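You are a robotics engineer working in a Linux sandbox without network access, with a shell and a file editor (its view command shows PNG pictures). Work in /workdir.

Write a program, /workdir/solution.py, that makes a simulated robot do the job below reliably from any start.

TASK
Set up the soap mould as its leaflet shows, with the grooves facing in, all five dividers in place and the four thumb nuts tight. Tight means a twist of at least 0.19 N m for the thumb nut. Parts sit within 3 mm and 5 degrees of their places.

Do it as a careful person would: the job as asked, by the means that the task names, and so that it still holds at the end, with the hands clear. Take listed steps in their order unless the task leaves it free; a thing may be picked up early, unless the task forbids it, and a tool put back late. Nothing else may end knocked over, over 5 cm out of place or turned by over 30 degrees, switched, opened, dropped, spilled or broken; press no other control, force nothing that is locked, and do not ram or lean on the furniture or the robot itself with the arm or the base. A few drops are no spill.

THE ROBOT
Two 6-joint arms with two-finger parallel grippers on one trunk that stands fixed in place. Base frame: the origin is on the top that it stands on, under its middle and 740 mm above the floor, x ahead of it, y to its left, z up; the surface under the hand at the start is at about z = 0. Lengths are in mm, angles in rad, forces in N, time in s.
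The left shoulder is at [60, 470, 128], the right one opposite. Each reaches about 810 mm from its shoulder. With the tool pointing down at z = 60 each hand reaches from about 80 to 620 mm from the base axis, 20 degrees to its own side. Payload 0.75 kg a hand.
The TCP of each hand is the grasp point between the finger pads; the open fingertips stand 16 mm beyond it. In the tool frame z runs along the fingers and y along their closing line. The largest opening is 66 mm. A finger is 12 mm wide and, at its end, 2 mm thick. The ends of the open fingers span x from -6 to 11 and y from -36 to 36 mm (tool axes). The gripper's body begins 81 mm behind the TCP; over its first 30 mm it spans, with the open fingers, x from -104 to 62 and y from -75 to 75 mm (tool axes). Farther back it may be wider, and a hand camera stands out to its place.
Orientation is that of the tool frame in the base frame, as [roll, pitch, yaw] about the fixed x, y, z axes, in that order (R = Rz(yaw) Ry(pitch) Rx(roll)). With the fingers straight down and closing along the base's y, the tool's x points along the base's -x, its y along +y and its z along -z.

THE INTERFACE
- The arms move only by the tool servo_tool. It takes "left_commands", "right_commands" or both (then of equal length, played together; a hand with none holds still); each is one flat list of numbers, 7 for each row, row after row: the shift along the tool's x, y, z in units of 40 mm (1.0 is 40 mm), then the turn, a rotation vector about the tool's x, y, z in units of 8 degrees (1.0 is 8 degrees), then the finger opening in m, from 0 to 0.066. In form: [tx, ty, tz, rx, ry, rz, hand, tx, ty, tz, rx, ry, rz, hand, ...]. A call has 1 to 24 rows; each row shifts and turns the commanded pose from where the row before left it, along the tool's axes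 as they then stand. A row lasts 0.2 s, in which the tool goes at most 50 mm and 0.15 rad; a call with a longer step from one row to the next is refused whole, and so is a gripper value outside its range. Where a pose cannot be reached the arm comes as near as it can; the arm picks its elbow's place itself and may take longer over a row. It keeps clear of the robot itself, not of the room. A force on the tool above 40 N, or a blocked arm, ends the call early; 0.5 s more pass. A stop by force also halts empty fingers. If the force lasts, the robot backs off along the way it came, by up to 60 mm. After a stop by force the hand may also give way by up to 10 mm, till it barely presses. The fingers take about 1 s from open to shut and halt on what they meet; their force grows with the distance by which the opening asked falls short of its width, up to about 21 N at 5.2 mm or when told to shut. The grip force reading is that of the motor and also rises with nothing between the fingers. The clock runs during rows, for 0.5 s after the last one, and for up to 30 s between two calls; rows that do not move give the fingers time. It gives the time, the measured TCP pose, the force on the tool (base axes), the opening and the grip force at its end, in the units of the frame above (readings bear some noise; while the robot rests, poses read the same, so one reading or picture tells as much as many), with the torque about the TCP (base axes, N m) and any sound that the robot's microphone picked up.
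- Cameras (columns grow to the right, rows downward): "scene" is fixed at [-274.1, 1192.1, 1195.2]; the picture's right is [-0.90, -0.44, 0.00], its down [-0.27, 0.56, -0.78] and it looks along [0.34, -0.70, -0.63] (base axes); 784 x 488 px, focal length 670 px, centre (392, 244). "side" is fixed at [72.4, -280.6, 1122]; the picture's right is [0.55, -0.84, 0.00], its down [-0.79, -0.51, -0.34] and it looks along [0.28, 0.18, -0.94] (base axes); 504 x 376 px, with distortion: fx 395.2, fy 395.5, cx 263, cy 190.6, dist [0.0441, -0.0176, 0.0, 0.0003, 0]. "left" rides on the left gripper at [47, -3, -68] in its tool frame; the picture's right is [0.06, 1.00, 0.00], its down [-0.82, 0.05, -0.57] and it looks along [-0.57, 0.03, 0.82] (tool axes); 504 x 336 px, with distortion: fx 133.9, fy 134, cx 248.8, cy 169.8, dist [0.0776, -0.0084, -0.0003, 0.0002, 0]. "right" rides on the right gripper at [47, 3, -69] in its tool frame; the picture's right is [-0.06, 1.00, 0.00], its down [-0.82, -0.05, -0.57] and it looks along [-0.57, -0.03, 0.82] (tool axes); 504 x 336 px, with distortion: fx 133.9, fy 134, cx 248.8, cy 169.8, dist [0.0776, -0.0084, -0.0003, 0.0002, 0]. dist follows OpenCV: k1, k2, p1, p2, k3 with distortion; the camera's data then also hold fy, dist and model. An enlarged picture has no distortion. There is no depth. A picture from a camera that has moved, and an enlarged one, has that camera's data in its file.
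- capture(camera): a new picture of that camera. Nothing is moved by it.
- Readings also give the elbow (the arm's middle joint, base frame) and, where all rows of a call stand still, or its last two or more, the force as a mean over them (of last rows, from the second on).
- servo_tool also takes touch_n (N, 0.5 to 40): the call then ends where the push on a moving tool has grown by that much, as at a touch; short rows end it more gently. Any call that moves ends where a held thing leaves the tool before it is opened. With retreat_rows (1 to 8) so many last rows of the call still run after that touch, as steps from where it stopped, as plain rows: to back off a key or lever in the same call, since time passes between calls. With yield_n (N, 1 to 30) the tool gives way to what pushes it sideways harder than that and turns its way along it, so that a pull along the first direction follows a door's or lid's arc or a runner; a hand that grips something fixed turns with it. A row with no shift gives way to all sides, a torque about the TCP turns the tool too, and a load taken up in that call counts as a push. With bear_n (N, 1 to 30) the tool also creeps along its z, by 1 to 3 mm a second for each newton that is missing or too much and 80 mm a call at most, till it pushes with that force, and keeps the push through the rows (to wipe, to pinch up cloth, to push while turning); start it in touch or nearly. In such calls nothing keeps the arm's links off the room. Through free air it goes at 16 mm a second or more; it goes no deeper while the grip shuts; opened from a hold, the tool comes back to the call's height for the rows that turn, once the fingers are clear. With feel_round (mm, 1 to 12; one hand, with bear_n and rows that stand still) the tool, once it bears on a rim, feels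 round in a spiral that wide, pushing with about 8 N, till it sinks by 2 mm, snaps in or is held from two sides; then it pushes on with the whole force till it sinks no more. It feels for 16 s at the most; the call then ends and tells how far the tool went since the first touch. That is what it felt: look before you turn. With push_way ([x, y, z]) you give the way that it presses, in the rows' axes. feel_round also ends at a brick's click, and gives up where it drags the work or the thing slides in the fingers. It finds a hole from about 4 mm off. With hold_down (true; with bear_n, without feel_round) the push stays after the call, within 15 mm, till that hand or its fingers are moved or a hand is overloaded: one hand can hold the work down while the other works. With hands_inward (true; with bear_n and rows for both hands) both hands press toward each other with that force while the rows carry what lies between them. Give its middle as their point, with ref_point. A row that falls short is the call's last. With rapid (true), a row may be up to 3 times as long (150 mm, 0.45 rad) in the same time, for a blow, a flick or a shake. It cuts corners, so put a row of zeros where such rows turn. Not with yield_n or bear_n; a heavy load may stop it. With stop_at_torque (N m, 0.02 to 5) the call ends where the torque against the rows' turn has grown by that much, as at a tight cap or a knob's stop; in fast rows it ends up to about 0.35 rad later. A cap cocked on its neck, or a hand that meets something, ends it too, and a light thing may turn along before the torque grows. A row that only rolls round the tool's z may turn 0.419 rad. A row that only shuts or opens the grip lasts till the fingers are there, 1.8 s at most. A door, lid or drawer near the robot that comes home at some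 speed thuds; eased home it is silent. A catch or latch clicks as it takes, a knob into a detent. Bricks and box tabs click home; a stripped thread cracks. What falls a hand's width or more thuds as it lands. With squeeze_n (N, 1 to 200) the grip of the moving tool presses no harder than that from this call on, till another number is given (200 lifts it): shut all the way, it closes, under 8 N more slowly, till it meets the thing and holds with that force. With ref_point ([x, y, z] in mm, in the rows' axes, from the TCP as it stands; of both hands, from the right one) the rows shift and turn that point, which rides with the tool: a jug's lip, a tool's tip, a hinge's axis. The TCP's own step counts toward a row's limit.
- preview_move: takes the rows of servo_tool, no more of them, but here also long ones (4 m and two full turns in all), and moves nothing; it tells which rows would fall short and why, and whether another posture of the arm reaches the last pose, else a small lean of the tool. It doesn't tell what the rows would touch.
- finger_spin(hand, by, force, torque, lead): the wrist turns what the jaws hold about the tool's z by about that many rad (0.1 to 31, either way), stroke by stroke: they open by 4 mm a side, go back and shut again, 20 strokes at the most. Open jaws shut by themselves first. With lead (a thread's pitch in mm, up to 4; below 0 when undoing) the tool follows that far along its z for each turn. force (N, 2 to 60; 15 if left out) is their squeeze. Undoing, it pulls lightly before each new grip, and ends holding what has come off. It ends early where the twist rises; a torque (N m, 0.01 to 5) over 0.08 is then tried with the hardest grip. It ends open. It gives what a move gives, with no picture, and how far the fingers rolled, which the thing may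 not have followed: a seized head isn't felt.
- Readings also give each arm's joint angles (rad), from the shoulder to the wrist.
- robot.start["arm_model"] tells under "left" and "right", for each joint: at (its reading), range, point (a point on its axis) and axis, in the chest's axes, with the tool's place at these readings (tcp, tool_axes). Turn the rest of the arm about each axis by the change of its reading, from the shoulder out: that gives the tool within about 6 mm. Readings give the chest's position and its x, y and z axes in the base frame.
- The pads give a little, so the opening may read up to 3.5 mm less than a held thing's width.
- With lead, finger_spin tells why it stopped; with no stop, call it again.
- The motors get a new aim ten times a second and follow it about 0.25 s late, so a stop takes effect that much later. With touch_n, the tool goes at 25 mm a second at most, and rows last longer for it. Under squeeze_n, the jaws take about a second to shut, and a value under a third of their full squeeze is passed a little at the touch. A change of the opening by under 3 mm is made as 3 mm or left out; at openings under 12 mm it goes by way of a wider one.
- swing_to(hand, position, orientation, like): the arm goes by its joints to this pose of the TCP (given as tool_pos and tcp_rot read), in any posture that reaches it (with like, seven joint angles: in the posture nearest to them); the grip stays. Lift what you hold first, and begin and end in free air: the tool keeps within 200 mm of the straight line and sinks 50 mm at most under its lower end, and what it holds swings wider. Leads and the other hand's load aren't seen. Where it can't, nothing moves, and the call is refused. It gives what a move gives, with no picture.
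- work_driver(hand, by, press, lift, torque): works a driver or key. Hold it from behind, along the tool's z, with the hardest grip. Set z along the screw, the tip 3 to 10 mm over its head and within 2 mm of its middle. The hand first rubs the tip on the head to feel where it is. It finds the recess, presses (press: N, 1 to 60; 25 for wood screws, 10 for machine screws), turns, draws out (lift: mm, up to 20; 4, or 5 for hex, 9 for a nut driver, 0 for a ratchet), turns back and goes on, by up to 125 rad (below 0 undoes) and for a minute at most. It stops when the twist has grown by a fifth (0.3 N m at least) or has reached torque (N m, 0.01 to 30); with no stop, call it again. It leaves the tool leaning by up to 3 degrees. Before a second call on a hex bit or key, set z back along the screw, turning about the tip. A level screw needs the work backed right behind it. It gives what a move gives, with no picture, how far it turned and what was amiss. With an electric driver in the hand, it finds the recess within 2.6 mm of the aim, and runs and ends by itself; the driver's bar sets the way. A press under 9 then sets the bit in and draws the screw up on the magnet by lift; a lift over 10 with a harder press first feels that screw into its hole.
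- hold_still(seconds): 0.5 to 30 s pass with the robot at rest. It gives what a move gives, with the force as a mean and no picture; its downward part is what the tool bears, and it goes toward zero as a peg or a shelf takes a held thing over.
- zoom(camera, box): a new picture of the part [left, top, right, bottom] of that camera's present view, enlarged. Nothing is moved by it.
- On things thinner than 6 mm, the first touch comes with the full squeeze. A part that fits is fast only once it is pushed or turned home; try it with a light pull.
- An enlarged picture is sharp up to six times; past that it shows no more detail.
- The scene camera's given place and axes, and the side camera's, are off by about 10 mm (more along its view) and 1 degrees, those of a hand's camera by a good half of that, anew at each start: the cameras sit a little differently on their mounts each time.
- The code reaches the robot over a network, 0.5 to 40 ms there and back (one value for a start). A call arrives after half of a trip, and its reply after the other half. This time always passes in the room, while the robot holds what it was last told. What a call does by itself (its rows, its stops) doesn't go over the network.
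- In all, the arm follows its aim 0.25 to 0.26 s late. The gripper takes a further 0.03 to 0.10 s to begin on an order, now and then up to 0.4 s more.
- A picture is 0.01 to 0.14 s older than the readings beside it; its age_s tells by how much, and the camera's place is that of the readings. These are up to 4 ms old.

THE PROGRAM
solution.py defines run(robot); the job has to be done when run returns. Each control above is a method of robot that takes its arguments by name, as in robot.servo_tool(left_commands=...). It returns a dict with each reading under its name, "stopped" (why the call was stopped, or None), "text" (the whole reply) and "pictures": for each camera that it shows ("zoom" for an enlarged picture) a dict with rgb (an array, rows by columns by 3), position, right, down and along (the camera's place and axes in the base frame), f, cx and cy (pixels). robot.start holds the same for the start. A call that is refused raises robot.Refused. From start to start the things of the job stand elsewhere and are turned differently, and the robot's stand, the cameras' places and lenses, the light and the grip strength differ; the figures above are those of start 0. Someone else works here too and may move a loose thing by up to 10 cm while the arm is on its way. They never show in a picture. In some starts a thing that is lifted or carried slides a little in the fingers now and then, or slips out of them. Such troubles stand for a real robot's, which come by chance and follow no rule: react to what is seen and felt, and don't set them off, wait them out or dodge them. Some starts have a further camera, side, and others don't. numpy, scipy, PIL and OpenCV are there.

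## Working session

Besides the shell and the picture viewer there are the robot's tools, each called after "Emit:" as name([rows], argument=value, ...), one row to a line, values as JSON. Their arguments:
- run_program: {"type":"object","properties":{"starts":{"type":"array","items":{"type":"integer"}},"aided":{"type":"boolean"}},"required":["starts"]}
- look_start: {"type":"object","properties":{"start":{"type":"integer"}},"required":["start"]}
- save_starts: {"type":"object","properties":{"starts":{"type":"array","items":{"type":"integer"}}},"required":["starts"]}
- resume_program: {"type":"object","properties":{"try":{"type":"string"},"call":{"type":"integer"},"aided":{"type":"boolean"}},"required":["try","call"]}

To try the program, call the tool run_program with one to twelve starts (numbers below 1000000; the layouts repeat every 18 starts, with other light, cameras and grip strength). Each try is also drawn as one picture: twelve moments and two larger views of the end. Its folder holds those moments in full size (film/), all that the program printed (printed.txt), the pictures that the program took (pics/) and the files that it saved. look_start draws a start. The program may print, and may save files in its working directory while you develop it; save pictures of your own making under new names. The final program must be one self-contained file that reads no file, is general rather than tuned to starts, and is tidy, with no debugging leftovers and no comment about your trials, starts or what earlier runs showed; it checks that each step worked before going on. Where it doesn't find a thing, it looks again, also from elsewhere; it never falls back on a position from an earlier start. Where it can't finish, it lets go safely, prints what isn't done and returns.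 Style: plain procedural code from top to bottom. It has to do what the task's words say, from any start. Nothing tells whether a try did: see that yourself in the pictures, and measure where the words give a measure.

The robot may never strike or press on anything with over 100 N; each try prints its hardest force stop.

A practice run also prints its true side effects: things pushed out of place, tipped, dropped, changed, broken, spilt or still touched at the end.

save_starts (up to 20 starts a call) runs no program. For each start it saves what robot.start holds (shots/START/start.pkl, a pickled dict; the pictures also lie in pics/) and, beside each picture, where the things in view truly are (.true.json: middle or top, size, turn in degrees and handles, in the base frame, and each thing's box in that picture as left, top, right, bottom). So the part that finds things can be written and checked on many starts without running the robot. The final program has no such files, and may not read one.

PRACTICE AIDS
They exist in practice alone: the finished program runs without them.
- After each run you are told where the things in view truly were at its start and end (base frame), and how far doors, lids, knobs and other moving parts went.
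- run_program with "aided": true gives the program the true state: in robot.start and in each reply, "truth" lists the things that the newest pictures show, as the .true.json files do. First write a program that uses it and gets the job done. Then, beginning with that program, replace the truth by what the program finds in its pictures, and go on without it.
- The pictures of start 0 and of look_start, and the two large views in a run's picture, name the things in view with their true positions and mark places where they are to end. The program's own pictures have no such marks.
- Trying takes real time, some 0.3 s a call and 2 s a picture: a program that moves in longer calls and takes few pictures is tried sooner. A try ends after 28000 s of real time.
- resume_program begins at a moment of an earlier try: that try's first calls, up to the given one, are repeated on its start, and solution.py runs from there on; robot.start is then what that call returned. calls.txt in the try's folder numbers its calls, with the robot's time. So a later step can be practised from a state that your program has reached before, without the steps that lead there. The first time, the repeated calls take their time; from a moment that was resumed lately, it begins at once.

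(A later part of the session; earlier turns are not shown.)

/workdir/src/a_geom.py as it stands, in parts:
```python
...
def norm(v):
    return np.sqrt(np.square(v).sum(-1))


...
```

Emit:
run_program(starts=[54,55,56,57,58,59,60,61,62])

```text
start 54: the program ran to its end; ended at 1833 s after 1539 calls; force stops 0; side effects: none; picture: runs/030_start54/film.png
truly, at the start (base frame, mm): long mould wall middle [460.0, -105.0, 30.0], turned -90.0 degrees; short mould wall middle [226.0, -274.0, 35.0], turned -174.0 degrees; long divider middle [460.0, -405.0, 26.0], turned -90.0 degrees; clamp bar middle [441.0, 156.0, 16.0], turned -88.0 degrees; long mould wall middle [518.0, -105.0, 30.0], turned 90.0 degrees; short mould wall middle [236.0, -576.0, 8.0], turned -175.0 degrees; long divider middle [518.0, -405.0, 26.0], turned -90.0 degrees; clamp bar middle [379.0, 307.0, 16.0], turned 89.0 degrees; short divider middle [310.0, -395.0, 26.0], turned 0.0 degrees; short divider middle [310.0, -447.0, 26.0], turned 0.0 degrees; short divider middle [310.0, -499.0, 26.0], turned 0.0 degrees; mould lid middle [260.0, 225.0, 32.0], turned 88.0 degrees; thumb nut middle [519.0, 295.0, 18.0], turned 31.0 degrees; thumb nut middle [308.0, 71.0, 18.0], turned -155.0 degrees; thumb nut middle [233.0, 78.0, 18.0], turned -133.0 degrees; thumb nut middle [518.0, 54.0, 18.0], turned 85.0 degrees
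truly, at the end (base frame, mm): long mould wall middle [384.0, -109.0, 47.0], turned 88.0 degrees; short mould wall middle [304.0, -221.0, 52.0], turned -2.0 degrees; long divider middle [286.0, -105.0, 43.0], turned -92.0 degrees; clamp bar middle [234.0, -105.0, 83.0], turned -92.0 degrees; long mould wall middle [233.0, -104.0, 47.0], turned -92.0 degrees; short mould wall middle [312.0, 8.0, 52.0], turned 178.0 degrees; long divider middle [332.0, -107.0, 43.0], turned -92.0 degrees; clamp bar middle [384.0, -109.0, 83.0], turned -92.0 degrees; short divider middle [307.0, -160.0, 43.0], turned -2.0 degrees; short divider middle [311.0, -52.0, 43.0], turned -2.0 degrees; short divider middle [308.0, -106.0, 43.0], turned -2.0 degrees; mould lid middle [309.0, -107.0, 83.0], turned 88.0 degrees; thumb nut middle [387.0, 6.0, 97.0], turned -69.0 degrees; thumb nut middle [237.0, 10.0, 97.0], turned 160.0 degrees; thumb nut middle [380.0, -222.0, 97.0], turned 14.0 degrees; thumb nut middle [230.0, -218.0, 97.0], turned 143.0 degrees
The mould is set up.
Twists of the nuts, N m: 0.28 0.36 0.31 0.34

start 55: the program ran to its end; ended at 2129 s after 1852 calls; force stops 0; side effects: none; picture: runs/030_start55/film.png
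truly, at the start (base frame, mm): long mould wall middle [460.0, -5.0, 30.0], turned -90.0 degrees; short mould wall middle [303.0, -183.0, 35.0], turned -180.0 degrees; long divider middle [460.0, -305.0, 26.0], turned -90.0 degrees; clamp bar middle [425.0, 290.0, 16.0], turned -90.0 degrees; long mould wall middle [518.0, -5.0, 30.0], turned 90.0 degrees; short mould wall middle [303.0, -233.0, 35.0], turned 0.0 degrees; long divider middle [518.0, -305.0, 26.0], turned -90.0 degrees; clamp bar middle [475.0, 290.0, 16.0], turned -90.0 degrees; short divider middle [310.0, -295.0, 26.0], turned 0.0 degrees; short divider middle [310.0, -347.0, 26.0], turned 0.0 degrees; short divider middle [310.0, -399.0, 26.0], turned 0.0 degrees; mould lid middle [218.0, 261.0, 32.0], turned 81.0 degrees; thumb nut middle [379.0, 396.0, 18.0], turned -141.0 degrees; thumb nut middle [575.0, 368.0, 11.0], turned -16.0 degrees; thumb nut middle [520.0, 323.0, 18.0], turned 71.0 degrees; thumb nut middle [518.0, 188.0, 18.0], turned -109.0 degrees
truly, at the end (base frame, mm): long mould wall middle [235.0, -3.0, 47.0], turned -91.0 degrees; short mould wall middle [308.0, -120.0, 52.0], turned -1.0 degrees; long divider middle [287.0, -4.0, 43.0], turned -91.0 degrees; clamp bar middle [385.0, -8.0, 83.0], turned -91.0 degrees; long mould wall middle [386.0, -6.0, 47.0], turned 89.0 degrees; short mould wall middle [312.0, 109.0, 52.0], turned 179.0 degrees; long divider middle [333.0, -5.0, 43.0], turned -91.0 degrees; clamp bar middle [235.0, -5.0, 83.0], turned 89.0 degrees; short divider middle [309.0, -59.0, 43.0], turned 179.0 degrees; short divider middle [310.0, -5.0, 43.0], turned 179.0 degrees; short divider middle [311.0, 50.0, 43.0], turned 179.0 degrees; mould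 lid middle [310.0, -6.0, 83.0], turned -92.0 degrees; thumb nut middle [387.0, 107.0, 97.0], turned -28.0 degrees; thumb nut middle [232.0, -118.0, 97.0], turned 119.0 degrees; thumb nut middle [237.0, 110.0, 97.0], turned -6.0 degrees; thumb nut middle [382.0, -121.0, 97.0], turned 23.0 degrees
A lid is not where it should be; looking for it again.
A lid slipped out of the fingers.
A lid is not where it should be; looking for it again.
A nut is not where it should be; looking for it again.
The mould is set up.
Twists of the nuts, N m: 0.32 0.35 0.42 0.46

start 56: the program ran to its end; ended at 2087 s after 1770 calls; force stops 0; side effects: none; picture: runs/030_start56/film.png
truly, at the start (base frame, mm): long mould wall middle [460.0, -5.0, 30.0], turned -90.0 degrees; short mould wall middle [303.0, -183.0, 35.0], turned -180.0 degrees; long divider middle [460.0, -305.0, 26.0], turned -90.0 degrees; clamp bar middle [395.0, 409.0, 16.0], turned 91.0 degrees; long mould wall middle [508.0, -34.0, 30.0], turned -91.0 degrees; short mould wall middle [241.0, -237.0, 35.0], turned -166.0 degrees; long divider middle [518.0, -305.0, 26.0], turned -90.0 degrees; clamp bar middle [475.0, 290.0, 16.0], turned -90.0 degrees; short divider middle [310.0, -295.0, 26.0], turned 0.0 degrees; short divider middle [310.0, -347.0, 26.0], turned 0.0 degrees; short divider middle [310.0, -399.0, 26.0], turned 0.0 degrees; mould lid middle [212.0, 275.0, 32.0], turned -66.0 degrees; thumb nut middle [522.0, 313.0, 18.0], turned 75.0 degrees; thumb nut middle [576.0, 390.0, 10.0], turned 161.0 degrees; thumb nut middle [578.0, 262.0, 13.0], turned -91.0 degrees; thumb nut middle [544.0, 151.0, 18.0], turned 138.0 degrees
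truly, at the end (base frame, mm): long mould wall middle [229.0, -5.0, 47.0], turned -88.0 degrees; short mould wall middle [300.0, 112.0, 52.0], turned -178.0 degrees; long divider middle [326.0, -1.0, 43.0], turned -88.0 degrees; clamp bar middle [229.0, -4.0, 83.0], turned -89.0 degrees; long mould wall middle [380.0, 0.0, 47.0], turned 92.0 degrees; short mould wall middle [307.0, -117.0, 52.0], turned 2.0 degrees; long divider middle [280.0, -3.0, 43.0], turned -88.0 degrees; clamp bar middle [380.0, -1.0, 83.0], turned -88.0 degrees; short divider middle [305.0, -56.0, 43.0], turned -178.0 degrees; short divider middle [304.0, -2.0, 43.0], turned 2.0 degrees; short divider middle [302.0, 52.0, 43.0], turned -178.0 degrees; mould lid middle [305.0, -2.0, 83.0], turned 91.0 degrees; thumb nut middle [376.0, 113.0, 97.0], turned 39.0 degrees; thumb nut middle [382.0, -115.0, 97.0], turned 126.0 degrees; thumb nut middle [232.0, -119.0, 97.0], turned 7.0 degrees; thumb nut middle [226.0, 109.0, 97.0], turned -145.0 degrees
The mould is set up.
Twists of the nuts, N m: 0.38 0.39 0.46 0.29

start 57: the program ran to its end; ended at 1992 s after 1665 calls; force stops 0; side effects: none; picture: runs/030_start57/film.png
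truly, at the start (base frame, mm): long mould wall middle [460.0, -5.0, 30.0], turned -90.0 degrees; short mould wall middle [319.0, -183.0, 35.0], turned 176.0 degrees; long divider middle [460.0, -305.0, 26.0], turned -90.0 degrees; clamp bar middle [248.0, 194.0, 16.0], turned -159.0 degrees; long mould wall middle [518.0, -5.0, 30.0], turned 90.0 degrees; short mould wall middle [345.0, -479.0, 13.0], turned -7.0 degrees; long divider middle [518.0, -305.0, 26.0], turned -90.0 degrees; clamp bar middle [461.0, 293.0, 16.0], turned -90.0 degrees; short divider middle [310.0, -295.0, 26.0], turned 0.0 degrees; short divider middle [310.0, -347.0, 26.0], turned 0.0 degrees; short divider middle [310.0, -399.0, 26.0], turned 0.0 degrees; mould lid middle [288.0, 367.0, 32.0], turned -180.0 degrees; thumb nut middle [530.0, 380.0, 18.0], turned -90.0 degrees; thumb nut middle [550.0, 318.0, 18.0], turned 127.0 degrees; thumb nut middle [562.0, 444.0, 10.0], turned 163.0 degrees; thumb nut middle [545.0, 202.0, 18.0], turned -176.0 degrees
truly, at the end (base frame, mm): long mould wall middle [236.0, -7.0, 47.0], turned -90.0 degrees; short mould wall middle [310.0, -122.0, 52.0], turned 0.0 degrees; long divider middle [334.0, -7.0, 43.0], turned -90.0 degrees; clamp bar middle [386.0, -7.0, 83.0], turned -90.0 degrees; long mould wall middle [386.0, -7.0, 47.0], turned 90.0 degrees; short mould wall middle [311.0, 107.0, 52.0], turned 180.0 degrees; long divider middle [288.0, -7.0, 43.0], turned -90.0 degrees; clamp bar middle [235.0, -6.0, 83.0], turned 90.0 degrees; short divider middle [311.0, -61.0, 43.0], turned 0.0 degrees; short divider middle [312.0, 48.0, 43.0], turned 0.0 degrees; short divider middle [311.0, -7.0, 43.0], turned 0.0 degrees; mould lid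 middle [312.0, -8.0, 83.0], turned -90.0 degrees; thumb nut middle [386.0, 106.0, 97.0], turned 37.0 degrees; thumb nut middle [236.0, 107.0, 97.0], turned -50.0 degrees; thumb nut middle [385.0, -122.0, 97.0], turned 15.0 degrees; thumb nut middle [235.0, -121.0, 97.0], turned -116.0 degrees
The mould is set up.
Twists of the nuts, N m: 0.34 0.31 0.35 0.36

start 58: the program ran to its end; ended at 2042 s after 1736 calls; force stops 0; side effects: none; picture: runs/030_start58/film.png
truly, at the start (base frame, mm): long mould wall middle [460.0, -105.0, 30.0], turned -90.0 degrees; short mould wall middle [240.0, -271.0, 35.0], turned 0.0 degrees; long divider middle [460.0, -405.0, 26.0], turned -90.0 degrees; clamp bar middle [425.0, 190.0, 16.0], turned -90.0 degrees; long mould wall middle [518.0, -105.0, 30.0], turned 90.0 degrees; short mould wall middle [220.0, -318.0, 35.0], turned -1.0 degrees; long divider middle [518.0, -405.0, 26.0], turned -90.0 degrees; clamp bar middle [475.0, 190.0, 16.0], turned -90.0 degrees; short divider middle [310.0, -395.0, 26.0], turned 0.0 degrees; short divider middle [310.0, -447.0, 26.0], turned 0.0 degrees; short divider middle [310.0, -499.0, 26.0], turned 0.0 degrees; mould lid middle [227.0, 219.0, 32.0], turned 155.0 degrees; thumb nut middle [439.0, 345.0, 10.0], turned 26.0 degrees; thumb nut middle [544.0, 272.0, 18.0], turned 11.0 degrees; thumb nut middle [583.0, 179.0, 8.0], turned 46.0 degrees; thumb nut middle [525.0, 59.0, 18.0], turned 125.0 degrees
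truly, at the end (base frame, mm): long mould wall middle [233.0, -104.0, 47.0], turned -91.0 degrees; short mould wall middle [308.0, 9.0, 52.0], turned 179.0 degrees; long divider middle [285.0, -104.0, 43.0], turned -91.0 degrees; clamp bar middle [383.0, -107.0, 83.0], turned -90.0 degrees; long mould wall middle [383.0, -105.0, 47.0], turned 90.0 degrees; short mould wall middle [307.0, -220.0, 52.0], turned 0.0 degrees; long divider middle [331.0, -105.0, 43.0], turned -91.0 degrees; clamp bar middle [233.0, -105.0, 83.0], turned -90.0 degrees; short divider middle [307.0, -159.0, 43.0], turned 179.0 degrees; short divider middle [308.0, -105.0, 43.0], turned 179.0 degrees; short divider middle [309.0, -50.0, 43.0], turned 0.0 degrees; mould lid middle [309.0, -107.0, 83.0], turned 90.0 degrees; thumb nut middle [384.0, 8.0, 97.0], turned 17.0 degrees; thumb nut middle [234.0, 9.0, 97.0], turned 133.0 degrees; thumb nut middle [232.0, -218.0, 97.0], turned -155.0 degrees; thumb nut middle [382.0, -220.0, 97.0], turned -167.0 degrees
A nut is not where it should be; looking for it again.
The mould is set up.
Twists of the nuts, N m: 0.44 0.40 0.43 0.29

start 59: the program ran to its end; ended at 1935 s after 1688 calls; force stops 0; side effects: none; picture: runs/030_start59/film.png
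truly, at the start (base frame, mm): long mould wall middle [460.0, -105.0, 30.0], turned -90.0 degrees; short mould wall middle [303.0, -283.0, 35.0], turned -180.0 degrees; long divider middle [460.0, -405.0, 26.0], turned -90.0 degrees; clamp bar middle [425.0, 190.0, 16.0], turned -90.0 degrees; long mould wall middle [518.0, -105.0, 30.0], turned 90.0 degrees; short mould wall middle [303.0, -333.0, 35.0], turned 0.0 degrees; long divider middle [518.0, -405.0, 26.0], turned -90.0 degrees; clamp bar middle [475.0, 190.0, 16.0], turned -90.0 degrees; short divider middle [310.0, -395.0, 26.0], turned 0.0 degrees; short divider middle [310.0, -447.0, 26.0], turned 0.0 degrees; short divider middle [310.0, -499.0, 26.0], turned 0.0 degrees; mould lid middle [253.0, 274.0, 32.0], turned 123.0 degrees; thumb nut middle [577.0, 296.0, 11.0], turned 111.0 degrees; thumb nut middle [555.0, 243.0, 18.0], turned -73.0 degrees; thumb nut middle [380.0, 93.0, 18.0], turned 170.0 degrees; thumb nut middle [542.0, 63.0, 18.0], turned 159.0 degrees
truly, at the end (base frame, mm): long mould wall middle [383.0, -106.0, 47.0], turned 90.0 degrees; short mould wall middle [308.0, 10.0, 52.0], turned 180.0 degrees; long divider middle [284.0, -105.0, 43.0], turned -90.0 degrees; clamp bar middle [232.0, -105.0, 83.0], turned -90.0 degrees; long mould wall middle [232.0, -105.0, 47.0], turned -90.0 degrees; short mould wall middle [307.0, -220.0, 52.0], turned 0.0 degrees; long divider middle [330.0, -106.0, 43.0], turned -90.0 degrees; clamp bar middle [383.0, -105.0, 83.0], turned -90.0 degrees; short divider middle [307.0, -159.0, 43.0], turned 0.0 degrees; short divider middle [308.0, -105.0, 43.0], turned 0.0 degrees; short divider middle [307.0, -51.0, 43.0], turned -1.0 degrees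; mould lid middle [308.0, -105.0, 83.0], turned 90.0 degrees; thumb nut middle [232.0, -218.0, 97.0], turned 35.0 degrees; thumb nut middle [384.0, 9.0, 97.0], turned 150.0 degrees; thumb nut middle [234.0, 10.0, 97.0], turned -57.0 degrees; thumb nut middle [382.0, -219.0, 97.0], turned 146.0 degrees
A long wall slipped out of the fingers.
A long wall is not where it should be; looking for it again.
The mould is set up.
Twists of the nuts, N m: 0.33 0.30 0.36 0.45

start 60: the program ran to its end; ended at 2048 s after 1693 calls; force stops 0; side effects: none; picture: runs/030_start60/film.png
truly, at the start (base frame, mm): long mould wall middle [460.0, -5.0, 30.0], turned -90.0 degrees; short mould wall middle [303.0, -183.0, 35.0], turned -180.0 degrees; long divider middle [460.0, -305.0, 26.0], turned -90.0 degrees; clamp bar middle [425.0, 290.0, 16.0], turned -90.0 degrees; long mould wall middle [518.0, -5.0, 30.0], turned 90.0 degrees; short mould wall middle [303.0, -233.0, 35.0], turned 0.0 degrees; long divider middle [518.0, -305.0, 26.0], turned -90.0 degrees; clamp bar middle [475.0, 290.0, 16.0], turned -90.0 degrees; short divider middle [310.0, -295.0, 26.0], turned 0.0 degrees; short divider middle [310.0, -347.0, 26.0], turned 0.0 degrees; short divider middle [310.0, -399.0, 26.0], turned 0.0 degrees; mould lid middle [218.0, 284.0, 32.0], turned 59.0 degrees; thumb nut middle [552.0, 444.0, 12.0], turned 38.0 degrees; thumb nut middle [532.0, 387.0, 18.0], turned 136.0 degrees; thumb nut middle [546.0, 282.0, 18.0], turned 20.0 degrees; thumb nut middle [546.0, 176.0, 18.0], turned -150.0 degrees
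truly, at the end (base frame, mm): long mould wall middle [236.0, -3.0, 47.0], turned -93.0 degrees; short mould wall middle [317.0, 109.0, 52.0], turned 177.0 degrees; long divider middle [289.0, -5.0, 43.0], turned -93.0 degrees; clamp bar middle [386.0, -10.0, 83.0], turned -93.0 degrees; long mould wall middle [386.0, -10.0, 47.0], turned 87.0 degrees; short mould wall middle [306.0, -120.0, 52.0], turned -3.0 degrees; long divider middle [334.0, -7.0, 43.0], turned -93.0 degrees; clamp bar middle [237.0, -2.0, 83.0], turned 87.0 degrees; short divider middle [309.0, -60.0, 43.0], turned -3.0 degrees; short divider middle [311.0, -6.0, 43.0], turned 177.0 degrees; short divider middle [315.0, 48.0, 43.0], turned 177.0 degrees; mould lid middle [312.0, -5.0, 83.0], turned 87.0 degrees; thumb nut middle [231.0, -116.0, 97.0], turned -165.0 degrees; thumb nut middle [242.0, 112.0, 97.0], turned -124.0 degrees; thumb nut middle [391.0, 105.0, 97.0], turned 136.0 degrees; thumb nut middle [380.0, -123.0, 97.0], turned -72.0 degrees
The mould is set up.
Twists of the nuts, N m: 0.32 0.39 0.28 0.26

start 61: the program ran to its end; ended at 1871 s after 1632 calls; force stops 0; side effects: none; picture: runs/030_start61/film.png
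truly, at the start (base frame, mm): long mould wall middle [460.0, -55.0, 30.0], turned -90.0 degrees; short mould wall middle [303.0, -233.0, 35.0], turned -180.0 degrees; long divider middle [460.0, -355.0, 26.0], turned -90.0 degrees; clamp bar middle [425.0, 240.0, 16.0], turned -90.0 degrees; long mould wall middle [536.0, -43.0, 30.0], turned 88.0 degrees; short mould wall middle [303.0, -283.0, 35.0], turned 0.0 degrees; long divider middle [518.0, -355.0, 26.0], turned -90.0 degrees; clamp bar middle [475.0, 240.0, 16.0], turned -90.0 degrees; short divider middle [310.0, -345.0, 26.0], turned 0.0 degrees; short divider middle [310.0, -397.0, 26.0], turned 0.0 degrees; short divider middle [310.0, -449.0, 26.0], turned 0.0 degrees; mould lid middle [262.0, 303.0, 32.0], turned -114.0 degrees; thumb nut middle [513.0, 292.0, 18.0], turned 27.0 degrees; thumb nut middle [302.0, 138.0, 18.0], turned 157.0 degrees; thumb nut middle [557.0, 201.0, 18.0], turned 100.0 degrees; thumb nut middle [530.0, 150.0, 18.0], turned -90.0 degrees
truly, at the end (base frame, mm): long mould wall middle [232.0, -53.0, 47.0], turned -91.0 degrees; short mould wall middle [309.0, 60.0, 52.0], turned 179.0 degrees; long divider middle [283.0, -54.0, 43.0], turned 89.0 degrees; clamp bar middle [383.0, -57.0, 83.0], turned -91.0 degrees; long mould wall middle [383.0, -56.0, 47.0], turned 89.0 degrees; short mould wall middle [304.0, -170.0, 52.0], turned -1.0 degrees; long divider middle [329.0, -55.0, 43.0], turned 89.0 degrees; clamp bar middle [233.0, -54.0, 83.0], turned -91.0 degrees; short divider middle [306.0, -109.0, 43.0], turned -1.0 degrees; short divider middle [307.0, -55.0, 43.0], turned -1.0 degrees; short divider middle [308.0, 0.0, 43.0], turned 179.0 degrees; mould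 lid middle [308.0, -55.0, 83.0], turned 89.0 degrees; thumb nut middle [235.0, 60.0, 97.0], turned 56.0 degrees; thumb nut middle [385.0, 57.0, 97.0], turned -162.0 degrees; thumb nut middle [380.0, -171.0, 97.0], turned -4.0 degrees; thumb nut middle [230.0, -168.0, 97.0], turned -161.0 degrees
The mould is set up.
Twists of the nuts, N m: 0.34 0.39 0.29 0.38

start 62: the program ran to its end; ended at 2162 s after 1880 calls; force stops 0; side effects: none; picture: runs/030_start62/film.png
truly, at the start (base frame, mm): long mould wall middle [460.0, -5.0, 30.0], turned -90.0 degrees; short mould wall middle [303.0, -183.0, 35.0], turned 180.0 degrees; long divider middle [460.0, -305.0, 26.0], turned -90.0 degrees; clamp bar middle [425.0, 290.0, 16.0], turned -90.0 degrees; long mould wall middle [496.0, -15.0, 30.0], turned 89.0 degrees; short mould wall middle [342.0, -255.0, 35.0], turned 2.0 degrees; long divider middle [518.0, -305.0, 26.0], turned -90.0 degrees; clamp bar middle [475.0, 290.0, 16.0], turned -90.0 degrees; short divider middle [310.0, -295.0, 26.0], turned 0.0 degrees; short divider middle [310.0, -347.0, 26.0], turned 0.0 degrees; short divider middle [310.0, -399.0, 26.0], turned 0.0 degrees; mould lid middle [259.0, 317.0, 32.0], turned -131.0 degrees; thumb nut middle [564.0, 459.0, 8.0], turned -106.0 degrees; thumb nut middle [563.0, 316.0, 18.0], turned 3.0 degrees; thumb nut middle [530.0, 260.0, 18.0], turned -90.0 degrees; thumb nut middle [538.0, 114.0, 18.0], turned -176.0 degrees
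truly, at the end (base frame, mm): long mould wall middle [233.0, -5.0, 47.0], turned -90.0 degrees; short mould wall middle [308.0, 109.0, 52.0], turned -180.0 degrees; long divider middle [285.0, -5.0, 43.0], turned -90.0 degrees; clamp bar middle [383.0, -6.0, 83.0], turned -90.0 degrees; long mould wall middle [384.0, -5.0, 47.0], turned 90.0 degrees; short mould wall middle [308.0, -120.0, 52.0], turned 0.0 degrees; long divider middle [331.0, -5.0, 43.0], turned -90.0 degrees; clamp bar middle [233.0, -5.0, 83.0], turned 90.0 degrees; short divider middle [308.0, -59.0, 43.0], turned 0.0 degrees; short divider middle [308.0, -5.0, 43.0], turned 0.0 degrees; short divider middle [308.0, 50.0, 43.0], turned -180.0 degrees; mould lid middle [310.0, -5.0, 83.0], turned -90.0 degrees; thumb nut middle [384.0, -119.0, 97.0], turned -74.0 degrees; thumb nut middle [383.0, 109.0, 97.0], turned 105.0 degrees; thumb nut middle [233.0, 109.0, 97.0], turned 20.0 degrees; thumb nut middle [234.0, -119.0, 97.0], turned 170.0 degrees
The mould is set up.
Twists of the nuts, N m: 0.29 0.30 0.32 0.23
```

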